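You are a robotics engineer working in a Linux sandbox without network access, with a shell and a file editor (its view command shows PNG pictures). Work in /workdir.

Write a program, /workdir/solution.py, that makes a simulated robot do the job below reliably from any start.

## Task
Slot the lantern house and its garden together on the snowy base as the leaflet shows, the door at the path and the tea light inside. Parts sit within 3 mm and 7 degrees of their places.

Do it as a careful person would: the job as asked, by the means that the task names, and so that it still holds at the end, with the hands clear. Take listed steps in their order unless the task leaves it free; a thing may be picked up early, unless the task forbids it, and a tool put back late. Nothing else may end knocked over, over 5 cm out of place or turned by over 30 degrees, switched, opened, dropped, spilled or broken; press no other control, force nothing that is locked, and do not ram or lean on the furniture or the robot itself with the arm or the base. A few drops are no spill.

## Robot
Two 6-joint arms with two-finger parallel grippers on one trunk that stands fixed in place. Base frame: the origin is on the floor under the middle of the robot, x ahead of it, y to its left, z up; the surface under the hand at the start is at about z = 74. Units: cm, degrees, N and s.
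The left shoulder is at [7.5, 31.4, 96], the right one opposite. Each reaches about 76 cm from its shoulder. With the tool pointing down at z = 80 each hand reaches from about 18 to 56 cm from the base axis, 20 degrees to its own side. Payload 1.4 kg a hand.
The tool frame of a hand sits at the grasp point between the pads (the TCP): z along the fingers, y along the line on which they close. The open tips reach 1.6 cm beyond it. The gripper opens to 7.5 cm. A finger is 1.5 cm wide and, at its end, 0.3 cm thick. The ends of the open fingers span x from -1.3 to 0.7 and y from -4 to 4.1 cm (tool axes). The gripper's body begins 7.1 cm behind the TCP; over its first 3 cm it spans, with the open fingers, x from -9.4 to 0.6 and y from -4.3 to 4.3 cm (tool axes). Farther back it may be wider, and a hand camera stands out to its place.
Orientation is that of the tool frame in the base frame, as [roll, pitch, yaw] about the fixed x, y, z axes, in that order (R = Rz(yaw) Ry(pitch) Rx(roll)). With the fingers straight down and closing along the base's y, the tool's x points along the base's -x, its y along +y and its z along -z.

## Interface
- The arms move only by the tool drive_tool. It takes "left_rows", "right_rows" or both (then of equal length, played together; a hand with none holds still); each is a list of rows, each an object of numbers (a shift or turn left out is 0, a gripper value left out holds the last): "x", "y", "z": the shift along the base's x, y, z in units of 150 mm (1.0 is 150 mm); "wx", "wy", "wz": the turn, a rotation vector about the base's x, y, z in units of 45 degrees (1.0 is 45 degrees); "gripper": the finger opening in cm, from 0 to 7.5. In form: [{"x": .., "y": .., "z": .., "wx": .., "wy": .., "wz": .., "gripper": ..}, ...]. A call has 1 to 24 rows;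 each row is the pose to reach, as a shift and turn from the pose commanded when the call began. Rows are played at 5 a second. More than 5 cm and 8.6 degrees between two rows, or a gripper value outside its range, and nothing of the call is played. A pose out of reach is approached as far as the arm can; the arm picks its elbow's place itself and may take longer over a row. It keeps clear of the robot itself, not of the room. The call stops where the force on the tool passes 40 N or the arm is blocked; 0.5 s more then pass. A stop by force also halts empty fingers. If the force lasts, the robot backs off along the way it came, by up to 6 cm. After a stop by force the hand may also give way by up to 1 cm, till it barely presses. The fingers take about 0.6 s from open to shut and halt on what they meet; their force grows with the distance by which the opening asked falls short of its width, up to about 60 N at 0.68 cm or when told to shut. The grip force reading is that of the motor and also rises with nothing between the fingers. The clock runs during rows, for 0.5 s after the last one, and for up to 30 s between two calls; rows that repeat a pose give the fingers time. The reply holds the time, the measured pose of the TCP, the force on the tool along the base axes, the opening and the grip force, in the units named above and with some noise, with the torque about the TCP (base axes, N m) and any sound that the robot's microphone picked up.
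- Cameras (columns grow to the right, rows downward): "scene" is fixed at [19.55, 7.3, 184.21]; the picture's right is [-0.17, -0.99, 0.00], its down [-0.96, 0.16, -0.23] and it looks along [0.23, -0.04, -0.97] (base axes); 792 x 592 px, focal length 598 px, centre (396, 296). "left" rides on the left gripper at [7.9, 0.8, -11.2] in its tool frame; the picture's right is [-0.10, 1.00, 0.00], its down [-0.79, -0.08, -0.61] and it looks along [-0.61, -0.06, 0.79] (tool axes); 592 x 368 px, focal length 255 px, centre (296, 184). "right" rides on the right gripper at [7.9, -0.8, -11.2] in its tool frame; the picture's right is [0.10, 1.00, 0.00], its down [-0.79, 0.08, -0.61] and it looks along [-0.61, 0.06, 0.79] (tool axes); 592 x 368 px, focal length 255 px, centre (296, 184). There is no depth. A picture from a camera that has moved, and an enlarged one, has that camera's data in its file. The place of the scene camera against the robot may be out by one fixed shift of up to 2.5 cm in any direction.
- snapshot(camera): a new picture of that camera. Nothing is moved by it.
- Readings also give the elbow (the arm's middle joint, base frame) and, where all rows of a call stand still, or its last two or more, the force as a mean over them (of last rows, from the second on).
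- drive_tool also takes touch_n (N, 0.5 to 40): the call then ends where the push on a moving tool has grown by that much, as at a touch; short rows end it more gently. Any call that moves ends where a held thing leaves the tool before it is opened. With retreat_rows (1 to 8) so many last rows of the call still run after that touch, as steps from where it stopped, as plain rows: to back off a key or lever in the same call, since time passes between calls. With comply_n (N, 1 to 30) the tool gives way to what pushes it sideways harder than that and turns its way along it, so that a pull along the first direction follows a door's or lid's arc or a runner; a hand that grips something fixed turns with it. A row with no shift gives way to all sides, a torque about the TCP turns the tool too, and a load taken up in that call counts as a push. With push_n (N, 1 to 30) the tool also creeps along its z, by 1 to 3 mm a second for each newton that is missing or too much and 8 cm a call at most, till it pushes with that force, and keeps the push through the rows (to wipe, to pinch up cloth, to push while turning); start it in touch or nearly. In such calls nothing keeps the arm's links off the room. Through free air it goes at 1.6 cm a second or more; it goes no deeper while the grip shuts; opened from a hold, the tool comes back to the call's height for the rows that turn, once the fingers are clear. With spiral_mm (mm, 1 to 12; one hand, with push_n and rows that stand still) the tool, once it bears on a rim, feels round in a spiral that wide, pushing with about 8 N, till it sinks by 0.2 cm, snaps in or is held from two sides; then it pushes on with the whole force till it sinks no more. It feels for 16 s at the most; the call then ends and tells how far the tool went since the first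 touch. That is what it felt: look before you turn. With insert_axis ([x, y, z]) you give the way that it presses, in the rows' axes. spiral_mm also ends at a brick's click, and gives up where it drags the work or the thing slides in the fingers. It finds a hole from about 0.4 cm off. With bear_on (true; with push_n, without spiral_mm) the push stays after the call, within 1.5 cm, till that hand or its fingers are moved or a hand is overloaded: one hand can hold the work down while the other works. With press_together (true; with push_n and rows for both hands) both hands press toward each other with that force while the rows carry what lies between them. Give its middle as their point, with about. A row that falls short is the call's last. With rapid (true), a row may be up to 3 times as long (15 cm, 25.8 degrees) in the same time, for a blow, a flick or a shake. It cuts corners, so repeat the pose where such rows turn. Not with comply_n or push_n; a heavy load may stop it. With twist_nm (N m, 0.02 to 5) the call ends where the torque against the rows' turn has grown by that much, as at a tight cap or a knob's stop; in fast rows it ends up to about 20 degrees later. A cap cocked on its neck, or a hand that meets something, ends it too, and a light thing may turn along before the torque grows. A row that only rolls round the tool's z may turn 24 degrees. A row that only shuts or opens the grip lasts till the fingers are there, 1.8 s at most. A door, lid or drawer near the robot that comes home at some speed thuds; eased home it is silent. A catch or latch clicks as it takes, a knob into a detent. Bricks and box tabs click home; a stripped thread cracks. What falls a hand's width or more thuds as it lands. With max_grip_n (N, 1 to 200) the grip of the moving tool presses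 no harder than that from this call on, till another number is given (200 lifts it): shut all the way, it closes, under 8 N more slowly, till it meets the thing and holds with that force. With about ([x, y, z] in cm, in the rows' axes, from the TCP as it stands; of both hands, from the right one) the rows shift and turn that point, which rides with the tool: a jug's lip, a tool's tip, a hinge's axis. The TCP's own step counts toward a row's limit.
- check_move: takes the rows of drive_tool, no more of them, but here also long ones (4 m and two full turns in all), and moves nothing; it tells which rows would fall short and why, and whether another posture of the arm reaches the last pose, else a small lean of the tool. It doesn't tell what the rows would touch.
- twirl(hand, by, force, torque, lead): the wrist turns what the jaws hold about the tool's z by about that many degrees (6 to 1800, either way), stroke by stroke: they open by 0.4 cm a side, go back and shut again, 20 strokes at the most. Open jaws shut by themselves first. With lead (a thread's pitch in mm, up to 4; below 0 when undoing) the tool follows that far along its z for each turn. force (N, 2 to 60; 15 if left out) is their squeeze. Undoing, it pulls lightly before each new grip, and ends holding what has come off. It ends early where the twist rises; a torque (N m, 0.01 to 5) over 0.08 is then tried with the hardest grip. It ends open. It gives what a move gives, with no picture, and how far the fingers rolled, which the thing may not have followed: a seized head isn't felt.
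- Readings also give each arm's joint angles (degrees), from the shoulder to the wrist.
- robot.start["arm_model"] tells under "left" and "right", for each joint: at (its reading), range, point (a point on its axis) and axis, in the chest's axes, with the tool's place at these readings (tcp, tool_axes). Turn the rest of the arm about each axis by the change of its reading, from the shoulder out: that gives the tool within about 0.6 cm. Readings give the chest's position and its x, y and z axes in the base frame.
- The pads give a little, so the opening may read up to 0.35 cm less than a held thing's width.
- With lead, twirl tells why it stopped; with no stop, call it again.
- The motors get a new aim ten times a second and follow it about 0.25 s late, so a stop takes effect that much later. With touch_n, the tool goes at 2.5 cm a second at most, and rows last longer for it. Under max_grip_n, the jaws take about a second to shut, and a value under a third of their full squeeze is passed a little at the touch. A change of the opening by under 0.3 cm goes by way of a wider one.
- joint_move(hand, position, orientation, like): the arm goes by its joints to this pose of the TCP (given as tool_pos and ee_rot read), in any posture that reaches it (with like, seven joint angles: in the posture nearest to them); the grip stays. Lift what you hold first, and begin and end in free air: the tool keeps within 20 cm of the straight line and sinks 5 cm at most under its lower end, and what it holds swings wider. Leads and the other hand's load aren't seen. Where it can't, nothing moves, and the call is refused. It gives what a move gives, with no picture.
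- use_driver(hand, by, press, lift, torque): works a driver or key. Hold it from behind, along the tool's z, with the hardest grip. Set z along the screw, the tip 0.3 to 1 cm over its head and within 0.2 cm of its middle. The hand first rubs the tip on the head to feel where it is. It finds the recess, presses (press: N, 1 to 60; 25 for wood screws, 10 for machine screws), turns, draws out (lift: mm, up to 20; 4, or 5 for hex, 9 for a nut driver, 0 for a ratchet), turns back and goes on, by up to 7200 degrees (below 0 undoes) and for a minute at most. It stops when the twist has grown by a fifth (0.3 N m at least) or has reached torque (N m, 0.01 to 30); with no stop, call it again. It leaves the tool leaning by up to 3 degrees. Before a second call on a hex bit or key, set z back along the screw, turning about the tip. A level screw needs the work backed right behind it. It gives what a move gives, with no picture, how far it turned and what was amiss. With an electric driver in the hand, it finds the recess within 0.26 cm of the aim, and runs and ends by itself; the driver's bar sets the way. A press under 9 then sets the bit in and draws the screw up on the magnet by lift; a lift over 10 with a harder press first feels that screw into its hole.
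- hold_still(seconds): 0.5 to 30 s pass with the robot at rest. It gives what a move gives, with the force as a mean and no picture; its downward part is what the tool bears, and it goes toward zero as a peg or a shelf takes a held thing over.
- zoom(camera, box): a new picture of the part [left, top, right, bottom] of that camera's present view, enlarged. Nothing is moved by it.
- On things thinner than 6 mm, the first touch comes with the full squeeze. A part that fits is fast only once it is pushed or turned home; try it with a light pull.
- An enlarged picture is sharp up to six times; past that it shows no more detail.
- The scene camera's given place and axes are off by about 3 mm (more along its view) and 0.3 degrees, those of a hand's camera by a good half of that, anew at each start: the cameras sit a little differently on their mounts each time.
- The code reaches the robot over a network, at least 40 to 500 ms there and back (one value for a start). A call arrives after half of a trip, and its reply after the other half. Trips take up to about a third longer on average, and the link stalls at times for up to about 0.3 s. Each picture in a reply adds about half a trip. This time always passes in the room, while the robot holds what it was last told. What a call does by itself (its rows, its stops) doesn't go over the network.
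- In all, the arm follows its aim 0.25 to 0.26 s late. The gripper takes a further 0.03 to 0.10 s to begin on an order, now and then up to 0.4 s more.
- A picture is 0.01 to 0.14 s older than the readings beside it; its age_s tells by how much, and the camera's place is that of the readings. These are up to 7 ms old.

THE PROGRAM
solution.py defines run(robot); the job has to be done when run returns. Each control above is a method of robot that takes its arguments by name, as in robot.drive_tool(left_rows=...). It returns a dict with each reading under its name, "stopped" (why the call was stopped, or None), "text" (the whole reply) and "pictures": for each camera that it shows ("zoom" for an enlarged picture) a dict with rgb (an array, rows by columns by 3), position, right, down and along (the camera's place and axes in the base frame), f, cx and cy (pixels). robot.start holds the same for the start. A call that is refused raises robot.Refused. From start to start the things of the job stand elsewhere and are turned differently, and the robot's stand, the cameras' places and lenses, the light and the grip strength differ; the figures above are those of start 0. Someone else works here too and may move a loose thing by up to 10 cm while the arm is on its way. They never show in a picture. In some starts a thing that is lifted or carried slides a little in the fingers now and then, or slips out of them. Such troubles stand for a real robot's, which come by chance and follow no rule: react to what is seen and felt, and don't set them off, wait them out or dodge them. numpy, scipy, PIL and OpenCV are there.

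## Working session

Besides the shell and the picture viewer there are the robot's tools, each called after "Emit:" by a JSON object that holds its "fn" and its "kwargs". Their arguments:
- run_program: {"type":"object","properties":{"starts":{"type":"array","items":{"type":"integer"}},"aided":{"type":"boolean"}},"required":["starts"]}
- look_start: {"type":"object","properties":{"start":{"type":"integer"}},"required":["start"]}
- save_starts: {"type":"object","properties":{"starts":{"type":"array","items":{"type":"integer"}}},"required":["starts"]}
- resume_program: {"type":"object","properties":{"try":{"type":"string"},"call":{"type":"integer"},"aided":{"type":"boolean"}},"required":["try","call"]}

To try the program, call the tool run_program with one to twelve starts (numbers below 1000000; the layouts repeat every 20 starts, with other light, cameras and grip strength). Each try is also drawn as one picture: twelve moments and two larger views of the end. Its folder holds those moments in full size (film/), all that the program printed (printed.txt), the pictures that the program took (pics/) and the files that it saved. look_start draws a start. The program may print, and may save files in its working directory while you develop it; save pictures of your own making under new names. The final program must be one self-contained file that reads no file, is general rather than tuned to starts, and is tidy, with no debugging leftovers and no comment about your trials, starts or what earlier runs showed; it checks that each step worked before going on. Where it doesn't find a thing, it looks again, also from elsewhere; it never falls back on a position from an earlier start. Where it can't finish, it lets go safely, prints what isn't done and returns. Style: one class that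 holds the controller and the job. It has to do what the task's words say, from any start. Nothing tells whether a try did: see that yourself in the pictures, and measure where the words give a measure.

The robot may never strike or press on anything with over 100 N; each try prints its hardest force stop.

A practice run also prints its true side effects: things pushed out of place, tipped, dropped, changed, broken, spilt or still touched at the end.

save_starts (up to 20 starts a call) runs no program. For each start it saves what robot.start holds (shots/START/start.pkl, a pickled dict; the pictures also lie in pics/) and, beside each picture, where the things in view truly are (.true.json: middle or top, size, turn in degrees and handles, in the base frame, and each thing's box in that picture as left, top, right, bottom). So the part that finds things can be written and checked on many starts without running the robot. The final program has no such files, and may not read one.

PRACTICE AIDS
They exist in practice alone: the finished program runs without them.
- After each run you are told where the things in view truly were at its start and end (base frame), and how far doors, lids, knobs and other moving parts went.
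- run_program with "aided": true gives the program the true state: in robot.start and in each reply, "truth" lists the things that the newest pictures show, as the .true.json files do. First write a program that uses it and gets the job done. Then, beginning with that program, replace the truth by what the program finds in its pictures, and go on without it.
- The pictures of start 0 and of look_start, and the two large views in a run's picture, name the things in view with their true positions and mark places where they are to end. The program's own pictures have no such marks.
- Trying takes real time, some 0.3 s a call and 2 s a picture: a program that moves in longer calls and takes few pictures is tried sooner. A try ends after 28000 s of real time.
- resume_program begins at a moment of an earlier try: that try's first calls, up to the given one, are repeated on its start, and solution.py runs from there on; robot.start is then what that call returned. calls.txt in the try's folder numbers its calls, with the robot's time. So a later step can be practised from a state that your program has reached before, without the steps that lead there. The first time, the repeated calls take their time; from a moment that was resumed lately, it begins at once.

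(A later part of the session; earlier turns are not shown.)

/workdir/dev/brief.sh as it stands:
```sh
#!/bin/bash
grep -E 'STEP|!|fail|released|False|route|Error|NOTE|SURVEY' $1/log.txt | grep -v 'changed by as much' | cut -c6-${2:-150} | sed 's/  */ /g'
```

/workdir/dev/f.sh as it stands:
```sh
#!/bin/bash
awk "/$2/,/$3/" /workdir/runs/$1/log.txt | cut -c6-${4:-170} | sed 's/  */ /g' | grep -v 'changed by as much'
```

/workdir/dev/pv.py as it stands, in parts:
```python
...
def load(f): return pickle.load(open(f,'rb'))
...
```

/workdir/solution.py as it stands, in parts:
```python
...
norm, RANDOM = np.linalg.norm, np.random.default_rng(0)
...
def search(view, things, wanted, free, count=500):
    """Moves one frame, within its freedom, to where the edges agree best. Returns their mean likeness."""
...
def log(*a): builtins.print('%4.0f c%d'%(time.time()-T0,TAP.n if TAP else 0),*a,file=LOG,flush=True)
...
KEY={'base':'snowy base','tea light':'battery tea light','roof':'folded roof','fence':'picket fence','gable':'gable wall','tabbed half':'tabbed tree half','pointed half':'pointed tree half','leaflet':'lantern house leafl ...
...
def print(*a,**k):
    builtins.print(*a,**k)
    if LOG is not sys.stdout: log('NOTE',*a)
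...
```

```bash
cd /workdir && cat > dev/moved.py <<'E'
"""true movements of parts other than the one being worked on"""
import sys,gzip,pickle,glob,re,os,numpy as np
sys.path.insert(0,'/workdir'); os.chdir('/tmp')
import solution as S
sys.modules['__main__'].Record=S.Record
def key(n): n=n.replace('first ','').replace('second ',''); return S.KEY.get(n,n)
for run in sys.argv[1:]:
    steps=[(int(m.group(1)),m.group(2).strip()) for m in re.finditer(r'c(\d+) STEP (.*?) (?:base |board |roof |HANDOVER )?(?:left|right)',open('/workdir/runs/%s/log.txt'%run).read())]
    last=None; print('==',run)
    for f in sorted(glob.glob('/workdir/runs/%s/l*.pk'%run),key=lambda f:int(re.search(r'l(\d+)\.pk',f).group(1))):
        c=int(re.search(r'l(\d+)\.pk',f).group(1)); tr=pickle.load(gzip.open(f))[4]
        cur=([n for k,n in steps if k<c] or [''])[-1]
        if last:
            for n,L in tr.items():
                if n not in last or (cur and n==key(cur)) or cur=='base' and n=='snowy base' or len(L)!=len(last[n]): continue
                for t in L:
                    o=min(last[n],key=lambda o:np.linalg.norm(np.subtract(o['centre'],t['centre'])))
                    d=np.subtract(t['centre'],o['centre']); dy=(t['yaw']-o['yaw']+90)%180-90; dt=t.get('tilt',0)-o.get('tilt',0)
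                    if 0.19<np.linalg.norm(d)<4 or np.linalg.norm(d)<4 and (abs(dy)>2 and 'light' not in n or abs(dt)>2): print(' c%d [%s]'%(c,cur),n,np.round(d,1),'yaw',dy,'tilt',dt)
        last=tr
E
export OMP_NUM_THREADS=1; time python3 dev/moved.py 035_start134 035_start129 035_start131 035_start123 2>&1 | tail -60
```

```text
== 035_start134
 c566 [first tabbed half] gable wall [0.  0.2 0. ] yaw 0.0 tilt 1
 c566 [first tabbed half] folded roof [ 0.1 -0.2  0.3] yaw 4.0 tilt 4
 c566 [first tabbed half] chimney [ 0.1 -0.5  0.3] yaw 4.0 tilt 4
 c966 [roof] chimney [ 0.3  0.1 -0.6] yaw 2.0 tilt -2
 c980 [roof] chimney [ 0.   0.1 -2. ] yaw 0.0 tilt 0
== 035_start129
 c635 [second tabbed half] folded roof [ 0.  -0.3  0.3] yaw 3.0 tilt 4
 c635 [second tabbed half] chimney [ 0.2 -0.3  0.1] yaw 3.0 tilt 4
 c711 [first pointed half] tabbed tree half [-0.3 -0.2  1. ] yaw -2.0 tilt 0
== 035_start131
 c419 [first gable] window wall [ 0.1 -0.3 -0.8] yaw 0.0 tilt 0
== 035_start123
 c458 [first tabbed half] folded roof [0.3 0.  0.5] yaw -3.0 tilt 8
 c458 [first tabbed half] chimney [ 0.6 -0.1  0.7] yaw -2.0 tilt 8
 c464 [first tabbed half] door wall [0.  0.4 0. ] yaw 1.0 tilt 4
 c464 [first tabbed half] window wall [0.  0.4 0.2] yaw 1.0 tilt 4
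 c464 [first tabbed half] gable wall [0.  0.7 0.3] yaw -1.0 tilt 5
 c464 [first tabbed half] gable wall [-0.1  0.4  0.2] yaw -1.0 tilt 3
 c468 [first tabbed half] door wall [-0.1 -0.3 -0.1] yaw 0.0 tilt -4
 c468 [first tabbed half] window wall [ 0.  -0.3 -0.2] yaw 0.0 tilt -5
 c468 [first tabbed half] gable wall [-0.1 -0.5 -0.3] yaw 2.0 tilt -4
 c468 [first tabbed half] gable wall [ 0.  -0.3 -0.2] yaw 1.0 tilt -3
 c468 [first tabbed half] folded roof [ 0.6  2.7 -0.8] yaw -27.0 tilt -21
 c1085 [chimney] door wall [ 0.  -0.2  0. ] yaw 0.0 tilt 1
 c1085 [chimney] folded roof [ 0.2 -0.2  0. ] yaw 0.0 tilt 0
 c1085 [chimney] tabbed tree half [ 0.  -0.2  0. ] yaw 0.0 tilt 0
real	0m1.375s
user	0m1.019s
sys	0m0.238s
```

```bash
cd /workdir && export OMP_NUM_THREADS=1; python3 dev/moved.py $(cd runs; ls -d 035* 034* 033* 032* 031* 030* | grep -v "start134\|start129\|start131\|start123") 2>&1 | tail -90
```

```text
== 030_start109
== 031_start109
== 032_start114
== 033_start100
== 033_start109
== 033_start114
== 033_start115
== 034_start100
== 034_start109
== 034_start115
== 035_start120
== 035_start122
== 035_start125
 c271 [window wall] door wall [0.2 0.1 0. ] yaw 0.0 tilt -5
== 035_start126
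== 035_start127
== 035_start128
== 035_start130
== 035_start135
```

```bash
cd /workdir && bash dev/f.sh 035_start134 "STEP first tabbed" "STEP second tabbed" 200 | head -48;  bash dev/f.sh 035_start123 "STEP first tabbed" "c470" 200 | head -50
```

```text
c539 STEP first tabbed half base left 0.8 [ 0. 0. 5.7 0. -10. 0. ] w 0.3
c545 look left True [-0.07 -0.04 0.1 -0.13 0.03 -0.17] board 0.94/1314
c549 look left True [ 0.09 -0.01 -0.02 -0.13 0.04 -0.17] board 0.96/1412
c549 hover [ 0.42 -0.17 -0.3 -0.61 1.56 -0.55]
c552 look left True [-0.01 -0.01 0.01 -0.11 -0.05 0.08] board 0.95/1422
c552 hover [ 0.02 -0.2 -0.04 -0.02 0.15 -0.09]
c555 look left True [ 0.01 -0.04 -0.02 -0.09 -0.07 -0.03] board 0.95/1440
c556 feel left 0.02 F [-0.9, 0.7, 1.2]
c558 look left True [ 0.01 -0.02 -0.03 0.01 -0.06 0.11] board 0.96/1335
c559 closed gap 0.25
c561 feel left 0.09 F [0.2, -0.5, -0.8]
c566 look left True [ 0.17 -0.06 0.33 -0.11 0.1 -0.02] board 0.99/1278
c566 base 1.00/115 [ 0.06 0.03 0. 0. -0. 0.05] err [-0.04 -0.04 0.05] yaw 136.0/136.0 tilt 0.0/0
c572 look left True [-0.09 -0.02 -0.08 0.01 -0.28 0.01] board 0.98/1119
c572 base 0.98/107 [ 0.02 -0.05 0. 0. -0. -0.3 ] err [-0.02 0.01 0.05] yaw 135.7/136.0 tilt 0.0/0
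c574 look right True [ 0.02 0.02 -0.13 0.15 0.12 -0. ] board 0.97/859
c574 first tabbed half 0.86/132 [-0.13 0.02 -0.02 0.13 0.08 -0.06] err [0.03 0.03 0.02] yaw -43.8/-44.0 tilt 1.9/2
c574 hover [ 0.5 -0.04 -0.88 -0.37 1.83 -0.4 ]
c577 look left True [-0. -0.06 0.06 -0.11 -0.02 0.11] board 0.98/1179
c577 base 0.97/102 [-0. -0.01 -0. 0. -0. -0.05] err [-0.01 0.02 0.05] yaw 135.7/136.0 tilt 0.0/0
c579 look right True [-0.02 0.02 0.01 0.03 0.02 0.01] board 0.97/806
c579 first tabbed half 0.89/139 [-0.01 0.02 -0.03 0.11 0.16 -0.04] err [-0.02 -0.01 -0.03] yaw -43.9/-44.0 tilt 0.5/0
c579 hover [-0.08 0.02 -0. -0.51 -0.23 -0.34]
c582 look left True [ 0.05 0.04 0. -0.01 0.16 -0.06] board 0.98/1139
c582 base 0.98/101 [-0. -0.01 -0. 0. -0. -0.02] err [-0.01 0.02 0.05] yaw 135.7/136.0 tilt 0.0/0
c584 look right True [-0.02 0. 0.02 0. 0.01 0.01] board 0.97/799
c584 first tabbed half 0.87/140 [ 0.01 0. -0. 0.07 0.01 -0.03] err [ 0.05 0.01 -0.06] yaw -44.4/-44.0 tilt 0.4/0
c584 hover [ 0.09 0.03 0.09 -0.29 0.25 0.09]
c587 look left True [ 0. -0.09 0.01 -0.11 -0.01 0.1 ] board 0.98/1122
c587 base 0.98/104 [-0. -0.01 -0. 0. -0. -0.02] err [-0. 0.03 0.05] yaw 135.7/136.0 tilt 0.0/0
c589 look right True [-0.01 0.01 0.01 -0.01 0.01 0.01] board 0.97/785
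c589 first tabbed half 0.80/143 [-0.01 0.02 -0. 0.05 0.05 -0.01] err [-0.01 0.01 -0.03] yaw -44.4/-44.0 tilt 0.2/0
c592 feel left 0.14 F [-1.3, 1.6, -0.8]
c595 feel left 0.31 F [1.5, -2.7, 1.4]
c599 look left True [ 0.01 0.09 0.09 -0.17 -0.21 -0.13] board 0.96/1015
c599 base 0.97/115 [ 0.01 0.02 0. 0. -0. 0.08] err [-0.03 0.02 0.05] yaw 135.7/136.0 tilt 0.0/0
c601 look right True [ 0.01 0.02 0.01 -0.01 -0.01 -0.04] board 0.96/751
c601 first tabbed half 0.78/209 [ 0.01 0. -0.01 0.28 0.09 -0.38] err [-0.03 -0.01 -0.01] yaw -44.6/-44.0 tilt 0.3/0
c601 released first tabbed half [ 0.01 0. -0.01 0.28 0.09 -0.38] 0.78/209 SITS
c601 STEP second tabbed half base left 1.1 [ 0. 0. 5.7 0. -20. 0. ] w 0.3
c736 STEP first tabbed half base right 0.7 [ 0. 0. 5.7 0. -0. 0. ] w 0.3
c742 look right True [ 0.12 0.08 0.03 -0.3 -0.36 -0.19] board 0.97/813
c746 look right True [-0.02 0.05 0. -0.17 -0.16 0. ] board 0.97/891
c746 hover [-0.09 -0.34 -0.15 0.28 1.45 1.42]
c749 look right True [-0.1 -0.05 -0.01 -0.08 0.08 0.14] board 0.97/882
c749 hover [ 0.07 0.09 0.13 -0.03 0.38 0.34]
c752 look right True [ 0.04 0. 0.02 -0.01 -0. -0.11] board 0.98/916
c752 hover [ 0.04 0.07 -0.21 -0.09 -0.11 -0.11]
c437 STEP first tabbed half base left 0.9 [ 0. 0. 5.7 0. -10. 0. ] w 0.3
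c443 look left True [-0.15 -0.03 0.05 -0.24 -0.06 0.14] board 0.97/1325
c447 look left True [-0.01 0.07 0.03 0.01 -0.08 -0.06] board 0.96/1516
c448 feel left 0.03 F [-0.9, -0.5, 1.0]
c450 look left True [ 0. 0.02 -0.02 -0.13 -0.15 0.02] board 0.94/1524
c451 closed gap 0.26
c452 feel left 0.07 F [-0.6, -0.4, -0.5]
c458 look left True [ 0.5 0.32 -0.03 -1.02 0.47 -0.03] board 0.99/596
c458 base 0.83/114 [-0.04 -0.09 -0. 0. -0. -0.14] err [0.09 0.11 0.05] yaw 149.8/150.1 tilt 0.0/0
c464 look left True [-0.17 -0.18 0.14 0.58 -0.4 0.34] board 0.88/585
c464 base 0.19/92 [-0.44 0.21 0. -0. 0. 1.05] err [ 0.36 -0.3 0.05] yaw 150.9/150.1 tilt 0.0/0
c464 NOTE the base is not where it was; looking round
c464 SURVEY 2
c467 ! heard: thud
c468 look left True [-0.03 -0.05 -0.08 0.04 -0.11 0.07] board 0.64/516
c470 look left True [-0.05 -0.03 0.01 -0.1 0.1 0.05] board 0.96/695
c481 STEP first tabbed half board left 0.4 [-0.04 -0. 5.7 -0. -9.38 -0. ] w 0.3 [ -1. 17.5 0. 0. 0. -90. ]
c485 look left True [ 0.07 -0.02 0.01 0.05 -0.23 -0.13] board 0.96/1578
c490 look left True [-0.05 0.03 0.04 -0.04 -0.13 -0.04] board 0.97/1569
c492 look right True [ 0.18 0.06 -0.04 0.07 0.38 0.22] board 0.96/1229
c492 first tabbed half 0.87/106 [-0.15 -0.01 -0.01 -0.15 1.07 0.04] err [ 0.02 0.01 -0.06] yaw -89.7/-89.9 tilt 1.7/2
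c492 hover [-0.02 0. -0.4 0.04 1.69 -0.34]
c495 look left True [-0.04 -0.01 -0.05 -0.04 -0.07 0.1 ] board 0.96/1608
c497 look right True [ 0.01 0. -0.01 0.03 0. -0.02] board 0.96/1219
c497 first tabbed half 0.86/111 [-0.01 -0. -0. -0.09 0.11 0.03] err [ 0.04 -0.05 0.01] yaw -90.0/-89.9 tilt 0.2/0
c497 hover [-0.02 0.12 -0.06 0.1 0.12 -0.04]
c500 look left True [-0.03 -0.02 -0.01 -0.05 0.01 0.04] board 0.96/1582
c502 look right True [ 0. 0.02 0.01 0.03 -0. -0.02] board 0.95/1213
c502 first tabbed half 0.85/111 [-0.03 -0. 0. -0.04 0.08 0.02] err [ 0.02 0. -0.01] yaw -90.0/-89.9 tilt 0.3/0
c502 hover [ 0.03 -0.1 -0.05 0.1 0.23 -0.03]
c505 look left True [-0.02 -0. 0.02 0.05 0.04 -0.03] board 0.96/1617
c507 look right True [-0. 0.01 0.01 0.01 0. -0.01] board 0.95/1238
c507 first tabbed half 0.86/112 [-0.04 -0.01 -0.02 -0.01 0.08 0.01] err [ 0.04 0.04 -0.03] yaw -90.0/-89.9 tilt 0.1/0
c509 feel left 0.62 F [0.4, -0.7, -0.4]
c513 look left True [ 0.03 0.05 0. -0.03 -0.13 -0.13] board 0.96/1615
c515 look right True [-0.02 0.03 0.02 -0.07 -0.01 -0.03] board 0.95/1226
c515 first tabbed half 0.84/108 [-0. -0.01 -0. -0.03 -0.06 -0.02] err [ 0.02 0.05 -0.05] yaw -89.9/-89.9 tilt 0.5/1
c515 hover [-0.02 -0.08 -0.5 0.34 0.37 -0.13]
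c518 look left True [-0.05 -0.01 -0.01 -0.02 0.06 0.09] board 0.96/1576
c520 look right True [-0. 0.03 0.02 -0.02 -0.01 -0.04] board 0.95/1233
c520 first tabbed half 0.88/112 [ 0.03 0.01 0.02 -0.03 0.04 -0. ] err [ 0.02 -0.01 -0.01] yaw -90.0/-89.9 tilt 0.4/0
c522 feel left 0.59 F [0.2, -0.3, 1.8]
c526 look left True [-0.01 0.01 0.02 -0.03 -0.13 -0.12] board 0.96/1591
c528 look right True [-0.03 0.03 0.03 -0.05 -0.06 -0.11] board 0.95/1226
c528 first tabbed half 0.84/108 [-0.07 -0.01 -0.04 -0.01 0.12 -0.01] err [ 0.01 0.06 -0.02] yaw -89.9/-89.9 tilt 0.8/1
c528 hover [ 0.07 -0.13 -0.45 0.06 0.75 -0.1 ]
c531 look left True [-0.07 0. 0. -0.06 -0.01 0.19] board 0.96/1579
c533 look right True [-0.02 0.02 0.01 -0.07 -0.02 0.03] board 0.95/1241
c533 first tabbed half 0.89/112 [ 0.03 0.01 0.03 -0.01 0. 0.01] err [-0.05 0.04 -0.03] yaw -90.0/-89.9 tilt 0.3/0
c535 feel left 0.59 F [0.7, -0.3, 1.1]
```

```bash
cd /workdir && export OMP_NUM_THREADS=1; cat dev/raw2.py; python3 dev/raw2.py 2 035_start123:458w 035_start123:464w 035_start134:566w 035_start129:635w 2>&1 | tail -3
```

```text
import sys,glob,re; sys.path.insert(0,'/workdir')
from dev.off import *
def near(a):
    run,c=a.split(':'); return min(glob.glob('/workdir/runs/%s/l*.pk'%run),key=lambda f:abs(int(re.findall(r'l(\d+)\.pk',f)[0])-int(c)-0.1)).replace('/workdir/','')
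if __name__=='__main__':
  ims=[]
  for a in sys.argv[2:]:
    k=0 if a.endswith('w') else -1; f=near(a.rstrip('w')); b,arm,loose,points,views=loadl(f); im=cv2.resize(views[k].rgb.astype(np.uint8),(592,368),interpolation=cv2.INTER_CUBIC)
    cv2.putText(im,f[9:],(4,14),0,0.5,(255,255,0),1); ims.append(im)
  c=int(sys.argv[1]); ims+=[ims[0]*0]*(-len(ims)%c)
  cv2.imwrite('/tmp/m.png',np.vstack([np.hstack(ims[i:i+c]) for i in range(0,len(ims),c)])[...,::-1])
```

View /tmp/m.png

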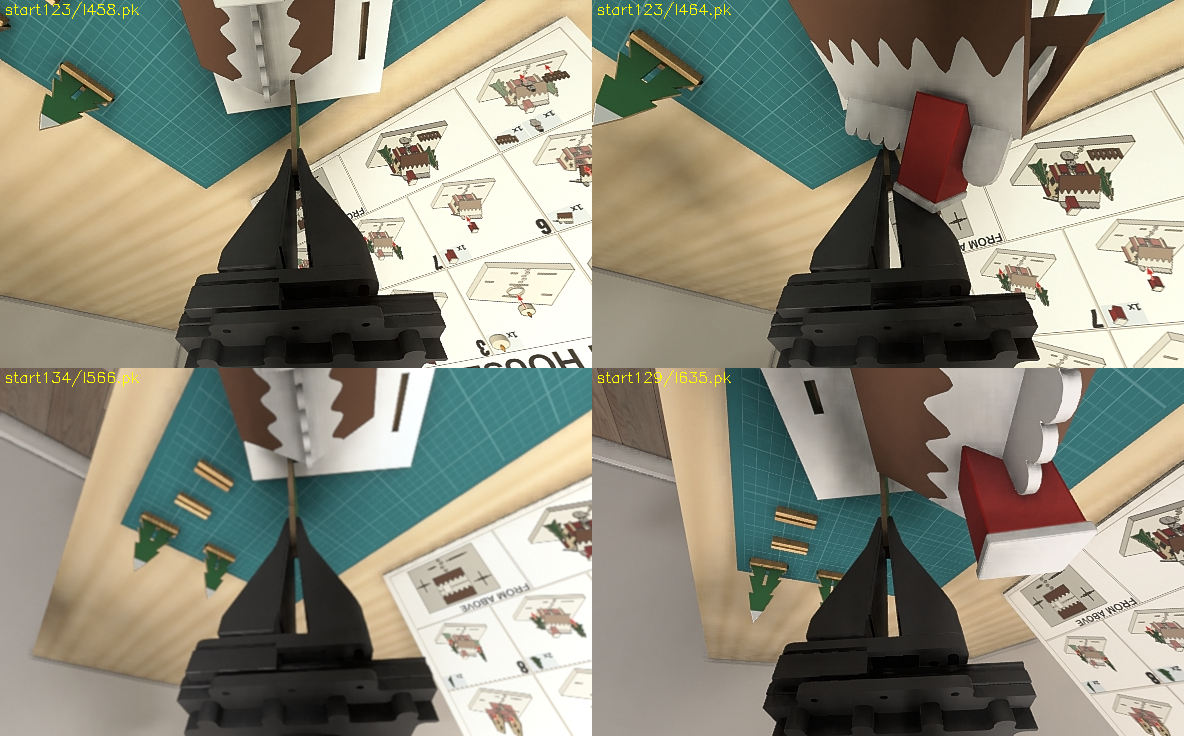

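```bash
cd /workdir && grep -n "SLOTS\|^RACK" -A2 src/b_models.py | head -40; for s in 123 120 127 128; do echo == $s; bash dev/brief.sh runs/035_start$s 110 | grep -v "SITS" ; done
```

```text
185:SLOTS = {'door wall': (0, -0.3, 4.88), 'window wall': (0, 5.3, 4.88), 'left': (-8.3, 3.5, 2.48),
186-         'right': (8.3, -1.2, 2.48), 'snowman': (3, -5.6, 1.88), 'fence': (-5.2, -5.8, 4.48)}
187-
--
194:                 + [paint(rectangle(x - size / 2, x + size / 2, y - 0.32, y + 0.32), SLOT) for x, y, size in SLOTS.values()]
195-                 + [paint(ellipse(x, y, 0.64, 0.47, 10), STONE) for x, y in stones]
196-                 + [prism([outer[i - 1], outer[i], inner[i], inner[i - 1]], 2, 0, 0.5, CREAM) for i in range(20)], 1.0)
--
200:RACKS = {'door wall': (-12, 21.5, -90, 4.8), 'window wall': (-6.5, 21.5, -90, 4.8),
201-         'first gable': (-9, -16.5, 0, 4.0), 'second gable': (-9, -21.7, 0, 4.0),
202-         'first tabbed half': (-1, 17.5, -90, 2.4), 'second tabbed half': (-1, 26, -90, 2.4),
--
205:RACK_POINTS = np.vstack([apply(planar(x, y, 0, yaw), [(u, v, 0) for u, v in rectangle(-size / 2, size / 2, -0.7, 0.7)])
206-                         for x, y, yaw, size in RACKS.values()])
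207-
== 123
c11 SURVEY 4
c16 released roof [ 1.23 -40.38 -7.18 -1.04 -8.36 162.81] 0.89/399 not seated
c24 released chimney [ -6.58 -15.32 -5.45 6.53 0.17 0.42] 1.00/104 not seated
c38 released tea light [14.73 13.11 -2.56 -1. 20.86 0.79] 0.82/131 not seated
c38 STEP base left [-0.2 3.02 2.2 0. 0. -4.77] [ 2. -6. 2.2 0. 0. 150. ]
c64 STEP tea light base left 2.2 [ 0.13 0.04 0.85 2.62 -19.89 14.85] w 3.6
c80 NOTE the fingers missed the tea light; looking round
c80 SURVEY 2
c87 STEP tea light base left 2.6 [ 0.17 -0.1 0.92 -7.85 -29.31 -29.31] w 3.6
c138 STEP door wall base left 6.4 [ 1.5 0. 4.6 0. -0. 0. ] w 0.3
c182 STEP window wall base left 1.1 [ 0. 0. 4.6 0. -0. 0. ] w 0.3
c242 STEP first gable base right 0.9 [ 0. 0. 7. 0. -10. 0.] w 0.3
c287 STEP second gable base right 0.9 [ 0. 0. 7. 0. -10. 0.] w 0.3
c336 STEP roof base right 1.0 [ -0.3 0. 5.4 0. -0. 180. ] w 0.3
c382 STEP chimney roof right 0.9 [ 0. 0. 2.3 0. -0. 180. ] w 2.6
c437 STEP first tabbed half base left 0.9 [ 0. 0. 5.7 0. -10. 0. ] w 0.3
c464 NOTE the base is not where it was; looking round
c464 SURVEY 2
c467 ! heard: thud
c480 released roof [ -2.49 -1.51 -0.65 41.39 2.77 -103.46] 0.83/410 not seated
c481 STEP first tabbed half board left 0.4 [-0.04 -0. 5.7 -0. -9.38 -0. ] w 0.3 [ -1. 17.5 0. 
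c583 STEP roof board right 3.4 [ -0.3 0. 5.4 0. -40. 0. ] w 0.3 [ 6. -39. -0.9 0. 0. 
c632 STEP roof base right 1.9 [ -0.3 0. 5.4 0. -0. 180. ] w 0.3
c681 STEP first tabbed half base left 0.9 [ 0. 0. 5.7 0. -10. 0. ] w 0.3
c741 STEP second tabbed half base left 1.2 [ 0. 0. 5.7 31.26 -0. 177.27] w 0.3
c784 STEP first pointed half base right 2.2 [ 1.26 0. 5. 0. -10. 0. ] w 0.3
c833 STEP second pointed half base right 2.5 [ 1.26 0. 5. 0. -10. 0. ] w 0.3
c930 STEP snowman base left 0.6 [ 0. 0. 4.3 0. -0. 180. ] w 0.3
c983 STEP fence base left 0.6 [ 0. 0. 2.2 15.69 -0. 179.32] w 0.3
c1034 SURVEY 4
c1052 released chimney [ 4.9 -8.7 -8.51 -64.76 2.88 12.13] 0.87/118 not seated
c1056 STEP chimney board left 10.8 [ 0. 0.5 3.35 80.18 -80.18 61.52] w 2.2 [ -1.49 10.97 1.2
c1081 NOTE the fingers missed the chimney; looking round
c1081 SURVEY 2
c1098 STEP chimney board left 12.7 [ 0.5 -0. 2.3 -142.8 0. 109.58] w 2.6 [ 12. 13. 
c1151 STEP chimney roof left 5.4 [ 0. 0. 2.3 0. -47. 0. ] w 2.6
c1196 SURVEY 4
c1211 NOTE The lantern house and its garden are built.
== 120
c10 SURVEY 4
c15 released roof [ 38.2 -12.85 -6.97 -1.56 7.86 -160.24] 0.90/428 not seated
c17 released chimney [ 1.83 -28.72 -6.53 94.01 12.66 13.17] 0.91/64 not seated
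c19 released tea light [ 7.15 24.22 -1.67 3.38 26.89 7.23] 0.88/109 not seated
c28 STEP base left [ 6.24 0.92 2.2 -0. -0. -101.64] [ -8. -2. 2.2 0. 0. 135. 
c38 NOTE the base is not where it was; looking round
c38 SURVEY 2
c47 STEP base left [ -0.38 -2.31 2.2 -0. -0. -102.72] [-8. 0. 2.2 0. 0. 75. ]
c73 STEP tea light board left 8.6 [ 0.3 -0.17 1.09 -15.69 -58.57 -27.18] w 3.6 [ 5.98 -0.77 0.74
c142 STEP tea light base left 2.2 [ -0.07 -0.12 0.85 -20.91 -12.07 -118.57] w 3.6
c198 STEP door wall base left 0.6 [ 0. 0. 4.6 0. -0. 180. ] w 0.3
c248 STEP window wall base left 0.5 [ 0. 0. 4.6 0. -0. 180. ] w 0.3
c312 STEP first gable base left 1.0 [ 0. 0. 7. 0. -20. 0.] w 0.3
c360 STEP second gable base left 1.6 [ 0. 0. 7. 0. -30. 0.] w 0.3
c414 STEP roof base right 1.8 [ -0.3 0. 5.4 0. -30. 0. ] w 0.3
c467 route chimney 1000.0 1s
c467 NOTE no hand can bring the chimney to its place; looking round
c467 SURVEY 2
c473 released chimney [-20.96 -33.16 -10.78 84.04 31.49 32.15] 0.84/140 not seated
c477 STEP chimney board right 13.5 [ 0. -0.5 2.3 -96.18 -96.18 -46.91] w 2.2 [ 6. -17. 1.2
c538 STEP chimney board left 8.6 [ 0. 0. 2.3 -36.72 -36.72 -84.46] w 2.2 [ 6. -24. 0. 0. 
c599 STEP chimney roof right 1.8 [ 0. 0. 2.3 0. -30. 0. ] w 2.6
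c656 STEP first tabbed half base left 0.7 [ 0. 0. 5.7 0. -0. 180. ] w 0.3
c712 STEP second tabbed half base left 0.7 [ 0. 0. 5.7 0. -0. 180. ] w 0.3
c777 STEP first pointed half base right 2.8 [ 0.98 0. 5. 0. -0. 0. ] w 0.3
c823 STEP second pointed half base left 6.5 [ 0. 0. 7.16 0. -40. 0. ] w 0.3
c868 STEP snowman base left 0.9 [ 0. 0. 4.3 0. -0. 0. ] w 0.3
c930 STEP fence base left 0.9 [ 0. 0. 2.2 0. -0. 0. ] w 0.3
c953 ! stopped in row 7 (left hand): the held thing left the tool
c953 NOTE the fence slipped out of the fingers; looking round
c953 SURVEY 2
c961 released fence [-33.16 0.25 -1.2 -1.13 -0.13 15.08] 0.83/302 not seated
c963 STEP fence base left 1.0 [ 0. 0. 2.2 0. -0. 0. ] w 0.3
c1018 SURVEY 4
c1033 NOTE The lantern house and its garden are built.
== 127
c11 SURVEY 4
c20 released tea light [10.17 21.18 -1.98 -0.16 0.35 -3.03] 0.93/128 not seated
c24 released roof [-34.59 15.47 -7.39 -4.24 -4.85 100.11] 0.94/447 not seated
c26 released chimney [13.18 -6.55 -4.1 -5.46 1.89 34.98] 0.92/107 not seated
c33 STEP base left [ 6.17 0.75 2.2 0. 0. 96.16] [-8. -2. 2.2 0. 0. 90. ]
c53 ! stopped in row 19 (left hand): the held thing left the tool
c53 NOTE the base slipped out of the fingers; looking round
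c53 SURVEY 2
c63 STEP tea light base left 1.9 [-0. 0. 0.7 0. -0. 90. ] w 3.6
c110 STEP door wall base left 0.8 [ 0. 0. 4.6 0. -0. 180. ] w 0.3
c155 STEP window wall base left 0.6 [ 0. 0. 4.6 0. -0. 180. ] w 0.3
c204 STEP first gable base left 0.8 [ 0. 0. 7. 0. -10. 0.] w 0.3
c246 STEP second gable base left 0.8 [ 0. 0. 7. 0. -10. 0.] w 0.3
c297 STEP roof base right 4.5 [ -1.6 0. 5.6 -15.69 -15.69 -89. ] w 5.1
c356 STEP chimney roof right 1.1 [ 0. 0. 2.3 0. -20. 0. ] w 2.6
c402 STEP first tabbed half base left 0.6 [ 0. 0. 5.7 0. -0. 0. ] w 0.3
c459 STEP second tabbed half base left 1.1 [ 0. 0. 5.7 -15.69 0. 179.32] w 0.3
c513 STEP first pointed half base right 2.1 [ 1.26 0. 5. 0. -10. 0. ] w 0.3
c580 STEP second pointed half base left 3.3 [ -0.98 0. 5. 0. -0. 180. ] w 0.3
c635 STEP snowman base left 0.6 [ 0. 0. 4.3 0. -0. 180. ] w 0.3
c686 STEP fence base left 0.6 [ 0. 0. 2.2 0. -0. 180. ] w 0.3
c742 SURVEY 4
c757 NOTE The lantern house and its garden are built.
== 128
c11 SURVEY 4
c21 released tea light [ 6.55 29.28 -2.06 -4.18 18.78 6.47] 0.85/125 not seated
c25 released roof [ 35.36 -7.24 -7.25 -4.57 4.15 -85.24] 0.90/469 not seated
c32 released chimney [ 23.62 44.24 -7.66 -4.27 -3.22 -75.1 ] 1.00/131 not seated
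c36 STEP base left [ -1.02 0. 2.2 0. 0. -89.99] [ -4. 0. 2.2 -0. -0. -120. 
c63 STEP tea light base left 3.2 [ 0.25 0.07 0.99 5.24 -39.77 14.38] w 3.6
c132 STEP door wall base left 0.6 [ 0. 0. 4.6 0. -0. 180. ] w 0.3
c183 STEP window wall base left 0.5 [ 0. 0. 4.6 0. -0. 180. ] w 0.3
c229 STEP first gable base left 0.7 [ 0. 0. 7. 0. -10. 0.] w 0.3
c270 STEP second gable base left 0.8 [ 0. 0. 7. 0. -10. 0.] w 0.3
c316 STEP roof base right 2.8 [ -0.3 0. 5.4 61.56 -0. 169.14] w 0.3
c379 STEP chimney roof left 1.0 [ 0. 0. 2.3 0. -10. 0. ] w 2.6
c439 STEP first tabbed half base left 0.6 [ 0. 0. 5.7 0. -0. 180. ] w 0.3
c499 STEP second tabbed half base left 0.6 [ 0. 0. 5.7 0. -0. 180. ] w 0.3
c552 STEP first pointed half base left 3.7 [ 0. 0. 7.12 0. -30. 0. ] w 0.3
c607 STEP second pointed half base left 3.1 [ 1.26 0. 5. 0. -10. 0. ] w 0.3
c668 STEP snowman base left 0.6 [ 0. 0. 4.3 0. -0. 180. ] w 0.3
c696 NOTE the snowman slipped out of the fingers; looking round
c696 SURVEY 2
c697 ! stopped in row 1 (left hand): the held thing left the tool
c697 NOTE the right arm was stopped on its way; looking round
c697 SURVEY 2
c704 released snowman [ 0.29 -0.45 0.73 -1.34 -0.99 -1.8 ] 0.71/163 not seated
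c706 STEP snowman base left 0.5 [ 0. 0. 4.3 0. -0. 180. ] w 0.3
c829 STEP fence base left 0.5 [ 0. 0. 2.2 0. -0. 180. ] w 0.3
c885 SURVEY 4
c900 NOTE The lantern house and its garden are built.
```

```bash
cd /workdir && bash dev/f.sh 035_start123 "c833 STEP" "c930 STEP" 200 | grep -v " look " | cut -c1-150 | tail -52; echo; bash dev/f.sh 035_start128 "c706 STEP" "c829 STEP" 200 | grep "feel\|closed" ; grep -h "STEP.*pointed\|feel left [1-9]" runs/03[3-5]*/log.txt | grep -B1 "feel" | cut -c1-120
```

```text
c849 feel left 0.12 F [-0.8, 0.0, 0.7]
c852 closed gap 0.21
c854 feel left 0.06 F [0.4, -0.6, -0.8]
c859 base 1.00/155 [ 0.01 0.02 -0. 0. 0. -0.14] err [-0.03 -0.05 0.05] yaw 149.7/150.1 tilt 0.0/0
c859 second tabbed half 0.95/63 [-0. 0. -0.06 -0.29 0.12 0.03] err [-0.02 0.01 -0.13] yaw 149.6/150.1 tilt 0.2/0
c864 base 0.99/153 [-0. 0.01 -0. 0. 0. -0.02] err [-0.03 -0.05 0.05] yaw 149.7/150.1 tilt 0.0/0
c864 second tabbed half 0.90/81 [-0. 0. 0. 0.08 -0.03 0.11] err [-0.01 0.01 -0.13] yaw 149.7/150.1 tilt 0.1/0
c866 second pointed half 0.67/81 [ 0.05 -0.01 -0.05 -0.02 -0.14 0.04] err [ 0.05 0.01 -0.08] yaw 59.5/59.1 tilt 0.7/1
c866 hover [ 0.51 0. -0.45 0.1 0.69 0.22]
c869 base 0.99/146 [ 0.01 0. -0. 0. 0. -0.04] err [-0.03 -0.05 0.05] yaw 149.7/150.1 tilt 0.0/0
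c869 second tabbed half 0.90/82 [ 0. -0. -0.01 0.01 0.03 0.02] err [-0.01 0.02 -0.14] yaw 149.8/150.1 tilt 0.1/0
c871 second pointed half 0.63/85 [ 0.01 -0. 0. -0.04 0.06 0.04] err [-0.04 0.04 -0.09] yaw 59.5/59.1 tilt 0.3/0
c874 feel left 1.89 F [-1.2, -1.6, 1.4]
c878 base 1.00/152 [ 0. -0. -0. 0. 0. 0.] err [-0.03 -0.05 0.05] yaw 149.7/150.1 tilt 0.0/0
c878 second tabbed half 0.89/86 [ 0.06 -0. 0.11 -0.07 0.09 0.17] err [ 0.03 -0.06 -0.04] yaw 149.9/150.1 tilt 0.2/0
c880 second pointed half 0.68/83 [-0.04 -0.01 -0.01 -0.03 -0. 0.02] err [-0.03 -0.05 -0.08] yaw 59.5/59.1 tilt 0.4/0
c880 hover [ 0.46 0.13 -0.35 0.08 0.4 0.18]
c883 base 1.00/153 [ 0. 0. -0. 0. 0. -0.02] err [-0.04 -0.05 0.05] yaw 149.7/150.1 tilt 0.0/0
c883 second tabbed half 0.76/105 [ 0.01 0. 0.01 -0.11 -0.12 -0.02] err [ 0.02 -0.06 -0.02] yaw 149.9/150.1 tilt 0.3/0
c885 second pointed half 0.67/84 [-0. -0.01 0.01 -0.01 -0.1 0.03] err [-0.05 -0. -0.01] yaw 59.4/59.1 tilt 0.3/0
c885 hover [ 0.12 -0. -0.27 0.11 0.29 0.24]
c888 base 0.99/151 [-0. -0. -0. 0. 0. 0.] err [-0.03 -0.05 0.05] yaw 149.7/150.1 tilt 0.0/0
c888 second tabbed half 0.78/105 [-0. -0. 0. 0.02 -0.02 -0. ] err [ 0.03 -0.06 -0.02] yaw 149.9/150.1 tilt 0.2/0
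c890 second pointed half 0.65/85 [-0.01 -0. -0.02 0. 0.03 0.03] err [-0.01 -0.04 -0.07] yaw 59.8/59.1 tilt 0.1/0
c892 feel left 1.83 F [-2.1, -4.1, 0.1]
c896 base 1.00/146 [ 0. 0. -0. 0. 0. 0.04] err [-0.03 -0.05 0.05] yaw 149.7/150.1 tilt 0.0/0
c896 second tabbed half 0.79/105 [ 0.02 0.01 0. -0.08 0.08 0.01] err [-0.01 -0.06 -0.01] yaw 149.9/150.1 tilt 0.3/0
c898 second pointed half 0.64/83 [-0. -0. 0.01 -0.03 -0.01 0.01] err [-0.05 -0.09 -0.02] yaw 59.5/59.1 tilt 0.4/0
c898 hover [ 0.48 -0.08 -0.21 0.06 0.36 0.2 ]
c901 base 1.00/164 [ 0.01 -0. -0. 0. 0. -0.03] err [-0.04 -0.05 0.05] yaw 149.7/150.1 tilt 0.0/0
c901 second tabbed half 0.77/106 [ 0.01 -0.01 -0.01 0.02 -0.02 -0.01] err [-0.01 -0.05 -0.03] yaw 149.9/150.1 tilt 0.3/0
c903 second pointed half 0.68/84 [ 0. 0. 0.01 -0.03 0.02 0.05] err [-0.04 -0.01 -0.07] yaw 59.5/59.1 tilt 0.3/0
c903 hover [ 0.04 -0.08 -0.29 0.1 0.28 0.21]
c906 base 0.99/148 [-0. 0. -0. 0. 0. -0.] err [-0.03 -0.05 0.05] yaw 149.7/150.1 tilt 0.0/0
c906 second tabbed half 0.76/107 [-0. 0. -0. 0.02 0. 0.01] err [-0. -0.05 -0.03] yaw 149.9/150.1 tilt 0.3/0
c908 second pointed half 0.60/85 [ 0.01 0.01 -0.02 -0.03 0.11 0.03] err [ 0.02 0.02 -0.09] yaw 59.5/59.1 tilt 0.2/0
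c908 hover [ 0.1 -0.04 0.13 0.12 0.2 0.16]
c911 base 0.99/149 [ 0. 0. -0. 0. 0. -0.02] err [-0.04 -0.05 0.05] yaw 149.7/150.1 tilt 0.0/0
c911 second tabbed half 0.77/105 [ 0. 0. -0. -0.03 -0.01 0.02] err [-0. -0.05 -0.03] yaw 149.9/150.1 tilt 0.3/0
c913 second pointed half 0.60/86 [-0.03 -0. 0.01 -0.01 -0.03 0. ] err [-0.01 -0.02 -0.08] yaw 59.5/59.1 tilt 0.1/0
c913 hover [-0.04 0.06 -0.07 0.1 -0.11 0.1 ]
c916 base 1.00/152 [-0. -0. -0. 0. -0. 0.01] err [-0.03 -0.05 0.05] yaw 149.7/150.1 tilt 0.0/0
c916 second tabbed half 0.77/104 [ 0. -0. -0. 0.01 -0.04 0.02] err [-0. -0.05 -0.03] yaw 149.9/150.1 tilt 0.3/0
c918 second pointed half 0.60/85 [ 0.01 -0.01 -0.02 0.01 -0.1 0. ] err [-0.04 -0.04 -0.09] yaw 60.1/60.1 tilt 0.2/0
c918 hover [-0.06 0.02 -0.05 0.08 -0.14 -0.4 ]
c921 feel left 0.04 F [-0.1, -0.2, 0.8]
c924 feel left 0.17 F [-1.7, -2.1, 5.7]
c928 base 0.99/163 [-0.02 0.01 -0. 0. 0. 0.07] err [-0.02 -0.07 0.05] yaw 149.7/150.1 tilt 0.0/0
c928 second tabbed half 0.74/186 [-0.01 0.02 0.01 1.09 -0.03 -0.15] err [ 0.04 -0.01 -0.02] yaw 149.8/150.1 tilt 0.8/1
c930 second pointed half 0.75/106 [-0.09 0. -0.13 0.75 -0.03 0.26] err [ 0.04 -0.18 -0.13] yaw 60.0/60.1 tilt 0.8/1
c930 released second pointed half [-0.09 0. -0.13 0.75 -0.03 0.26] 0.75/106 SITS
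c930 STEP snowman base left 0.6 [ 0. 0. 4.3 0. -0. 180. ] w 0.3

c718 feel left 0.14 F [0.0, -0.6, 0.6]
c721 closed gap 0.19
c723 feel left 0.11 F [-0.8, 0.1, -0.8]
c745 feel left 0.96 F [0.1, 0.5, 1.3]
c763 feel left 0.97 F [0.6, 0.7, 2.1]
c781 feel left 0.85 F [-0.2, 1.0, 0.8]
c794 feel left 0.93 F [0.1, -0.4, 1.1]
c821 feel left 0.11 F [0.6, -0.7, 1.4]
c823 feel left 0.38 F [0.4, -0.4, 2.1]
 144 c111   feel left 1.95 F [4.5, -1.1, 0.0]
 135 c96   feel left 1.89 F [0.4, -0.3, -2.5]
--
 758 c622 STEP second pointed half base right 3.2 [  0.     0.     7.04   0.   -10.     0.  ] w 0.3
 114 c79   feel left 1.05 F [1.9, -0.1, -0.3]
--
1020 c833 STEP second pointed half base right 2.5 [  1.26   0.     5.     0.   -10.     0.  ] w 0.3
1058 c874   feel left 1.89 F [-1.2, -1.6, 1.4]
1075 c892   feel left 1.83 F [-2.1, -4.1, 0.1]
1257 c1080   feel left 1.62 F [-0.4, 0.7, 1.2]
--
 811 c656 STEP first pointed half base right 5.6 [  0.     0.     7.18   0.   -47.     0.  ] w 0.3
 875 c707   feel left 3.27 F [-0.8, -2.1, -0.3]
 908 c722 STEP first pointed half board right 1.6 [ -0.03   0.     7.2    0.17 -47.72  -0.04] w 0.3 [ -2.5 -27.2   0.   
1016 c844   feel left 2.62 F [-3.2, 0.4, -0.5]
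--
 773 c604 STEP second pointed half base left 2.8 [ -0.98   0.     5.     0.    -0.   180.  ] w 0.3
 824 c648   feel left 1.43 F [0.0, -0.4, -0.1]
```

```bash
cd /workdir && sed -n '872,876p' runs/035_start123/calls.txt | cut -c1-300; grep -n "def tabbed_tree_shape" -A32 src/b_models.py; grep -h "FINAL.*half" runs/035_start123/log.txt
```

```text
872 995.8 s drive_tool
873 997.5 s drive_tool
874 998.7 s drive_tool
875 1001.2 s drive_tool
876 1002.0 s drive_tool
121:def tabbed_tree_shape():
122-    return shape([tab(1.2, GREEN), ply(symmetric([(2.4, 1), (2.4, 1.3), (1.4, 3.4)]), GREEN),
123-                  ply(symmetric([(1.9, 3.4), (1.5, 4.35)]), GREEN)]
124-                 + ply_pair([(0.18, 4.35), (1.5, 4.35), (0.97, 5.6), (0.18, 5.6)], GREEN)
125-                 + ply_pair([(0.18, 5.6), (1.4, 5.6), (0.67, 7.8), (0.38, 7.8), (0.18, 7.4)], GREEN))
126-
127-
128-def pointed_tree_shape():
129-    return shape(ply_pair([(0.38, 0), (2.4, 0), (2.4, 0.3), (1.4, 2.4), (0.18, 2.4), (0.18, 0.4)], GREEN)
130-                 + ply_pair([(0.18, 2.4), (1.9, 2.4), (1.48, 3.4), (0.18, 3.4)], GREEN)
131-                 + [ply(symmetric([(1.48, 3.4), (0.97, 4.6)]), GREEN), ply(symmetric([(1.4, 4.6), (0.67, 6.8)]), GREEN),
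132-                    ply(symmetric([(0.67, 6.8), (0, 8.2)]), WHITE)])
133-
134-
135-def fence_shape():
136-    picket = np.array(symmetric([(0.34, 1), (0.34, 3.45), (0, 3.9)]))
137-    return shape([tab(2.2, TAN), ply(rectangle(-3.34, 3.34, 1, 1.35), TAN), ply(rectangle(-3.34, 3.34, 2.6, 3), TAN)]
138-                 + [ply(picket + (x, 0), TAN) for x in np.linspace(-3, 3, 6)])
139-
140-
141-def snowman_shape():
142-    return shape([tab(0.9, WHITE), ply(ellipse(0, 2.05, 1.5, 1.5, 20), WHITE), ply(ellipse(0, 4.15, 1.05, 1.05), WHITE),
143-                  ply(rectangle(-0.95, 0.95, 5, 5.25), BLACK), ply(rectangle(-0.6, 0.6, 5.25, 6.4), BLACK),
144-                  printed(symmetric([(0.75, 3.15), (0.7, 3.52)]), RED)])
145-
146-
147-def lathed(profile, count, colour):
148-    """A round piece with these radii at these heights."""
149-    return solid([(x, y, z) for radius, z in profile for x, y in ellipse(0, 0, radius, radius, count)], colour)
150-
151-
152-def light_shape():
153-    return shape([lathed([(1.66, 0), (1.8, 0.16), (1.79, 1.58)], 24, WHITE),
1415 c1211 FINAL first tabbed half [ 0.12 -0.04 -0.  ] yaw -180 tilt 0
1415 c1211 FINAL second tabbed half [ 0.05 -0.02 -0.  ] yaw 0 tilt 0
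1415 c1211 FINAL first pointed half [ 0.12 -0.04 -0.  ] yaw -180 tilt 0
1415 c1211 FINAL second pointed half [ 0.05 -0.02 -0.  ] yaw -177 tilt 0
```

```bash
cd /workdir && bash dev/f.sh 035_start128 "c668 STEP" "c763 feel" 200 | grep -v " look " | cut -c1-130 | tail -42; bash dev/f.sh 035_start123 "c64 STEP" "c80 NOTE" 200 | cut -c1-150 | tail -12
```

```text
c829 released snowman [-0.03 0. 0.13 0.38 -0.83 -0.06] 0.82/103 SITS
c829 STEP fence base left 0.5 [ 0. 0. 2.2 0. -0. 180. ] w 0.3
c840 hover [ 0.2 0.03 -0.02 0.1 -0.13 -0.02]
c844 feel left 0.13 F [0.5, 0.1, 1.3]
c847 closed gap 0.22
c850 feel left 0.07 F [1.3, 0.2, -0.6]
c855 base 1.00/138 [-0.04 -0.01 0. 0. 0. 0.19] err [ 0.01 -0.02 0.05] yaw -120.1/-120.0 tilt 0.0/0
c860 base 1.00/166 [0.02 0.01 0. 0. 0. 0.03] err [ 0.01 -0.04 0.05] yaw -120.1/-120.0 tilt 0.0/0
c862 fence 0.51/147 [-0.02 -0. -0.1 0.15 0.31 0.05] err [ 0.01 -0.01 -0.02] yaw -120.0/-120.0 tilt 0.1/0
c862 hover [ 0.02 0.09 -0.48 0.13 -0.05 -0.04]
c865 base 1.00/177 [ 0.01 0. 0. 0. 0. -0.01] err [ 0. -0.04 0.05] yaw -120.1/-120.0 tilt 0.0/0
c867 fence 0.55/147 [ 0.06 0.01 0.07 0.08 -1.13 0.01] err [-0.02 -0.05 0.09] yaw -120.0/-120.0 tilt 1.1/0
c867 hover [-0.07 -0.08 -0.08 0.24 1.04 -0.03]
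c870 base 1.00/172 [ 0.01 -0. 0. 0. 0. 0.01] err [ 0. -0.05 0.05] yaw -120.1/-120.0 tilt 0.0/0
c872 fence 0.49/135 [ 0.01 0. -0.03 0.08 0. 0.02] err [ 0.02 -0.05 0.08] yaw -120.0/-120.0 tilt 0.1/1
c872 hover [ 0.04 0.06 0.02 -0.05 0.11 -0.09]
c875 base 0.99/179 [-0.01 0. 0. 0. 0. 0.01] err [ 0.01 -0.04 0.05] yaw -120.1/-120.0 tilt 0.0/0
c877 fence 0.48/135 [-0.01 0. -0.01 0.05 0.06 0.01] err [0.02 0.03 0.05] yaw -120.0/-120.0 tilt 0.1/1
c878 feel left 0.13 F [-1.0, 0.4, 0.7]
c879 feel left 0.41 F [1.2, 1.0, 1.7]
c883 base 1.00/163 [-0. -0. 0. -0. 0. -0.09] err [ 0. -0.04 0.05] yaw -120.1/-120.0 tilt 0.0/0
c885 fence 0.49/177 [-0.05 0. -0.04 0.35 0.18 0.18] err [ 0.01 0.12 -0.09] yaw -120.0/-120.0 tilt 0.4/0
c885 released fence [-0.05 0. -0.04 0.35 0.18 0.18] 0.49/177 SITS
c885 SURVEY 4
c890 base 0.98/95 [ 0.05 0.01 0. -0. -0. 0.07] err [-0.02 -0.09 0.05] yaw -120.1/-120.0 tilt 0.0/0
c893 base 0.95/30 [-0.03 -0.01 0. -0. 0. 0.01] err [-0.01 -0.06 0.05] yaw -120.1/-120.0 tilt 0.0/0
c896 base 1.00/74 [ 0.03 -0.01 -0. 0. 0. -0.22] err [-0.04 -0.08 0.05] yaw -120.3/-120.0 tilt 0.0/0
c899 base 0.89/85 [ 0.03 0. -0. -0. 0. 0.15] err [-0.06 -0.11 0.05] yaw -120.1/-120.0 tilt 0.0/0
c900 NOTE The lantern house and its garden are built.
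c900 FINAL tea light [ 0.16 0.02 -0.03] yaw 40 tilt 0
c900 FINAL door wall [ 0.01 0.08 -0. ] yaw 0 tilt 0
c900 FINAL window wall [ 0.04 0.03 -0. ] yaw 0 tilt 0
c900 FINAL first gable [ 0.04 0.06 -0. ] yaw 0 tilt 0
c900 FINAL second gable [ 0.06 -0.04 -0. ] yaw 0 tilt 0
c900 FINAL roof [0.03 0.06 0.11] yaw -1 tilt 0
c900 FINAL chimney [-0. 0.04 0.01] yaw -1 tilt 0
c900 FINAL first tabbed half [ 0.02 0.04 -0. ] yaw 0 tilt 0
c900 FINAL second tabbed half [ 0.07 -0.09 -0. ] yaw -180 tilt 0
c900 FINAL first pointed half [-0.03 0.12 -0. ] yaw 1 tilt 0
c900 FINAL second pointed half [ 0.02 -0. -0. ] yaw 0 tilt 0
c900 FINAL snowman [ 0.03 -0.04 -0. ] yaw 0 tilt 0
c900 FINAL fence [0.08 0.07 0.05] yaw 0 tilt 0
c64 STEP tea light base left 2.2 [ 0.13 0.04 0.85 2.62 -19.89 14.85] w 3.6
c70 look left True [ 0.1 -0.18 0.01 -0.03 0.31 -0.1 ] board 0.98/346
c70 tea light 0.82/193 [-0.11 -0.09 0.1 -0.66 0.16 -0.21] err [-0.04 0.01 0.08] yaw -4.4/92.1 tilt 21.1/21
c74 look left True [ 0.02 -0.09 -0.04 0.01 0.04 0.17] board 0.98/442
c74 tea light 0.81/212 [-0.04 -0.01 0.04 -0.13 -0.19 0.36] err [-0.07 0.01 0.14] yaw -4.0/92.1 tilt 20.9/21
c74 hover [ 0.05 -0.1 -0.13 -0.43 0.2 0.33]
c77 look left True [ 0.06 -0.07 -0. -0.02 0.08 0.07] board 0.99/422
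c77 tea light 0.79/214 [-0. -0. 0.01 -0.05 -0.04 0.37] err [-0.07 0.01 0.14] yaw -3.6/92.1 tilt 20.9/21
c79 feel left 1.05 F [1.9, -0.1, -0.3]
c80 NOTE the fingers missed the tea light; looking round
```

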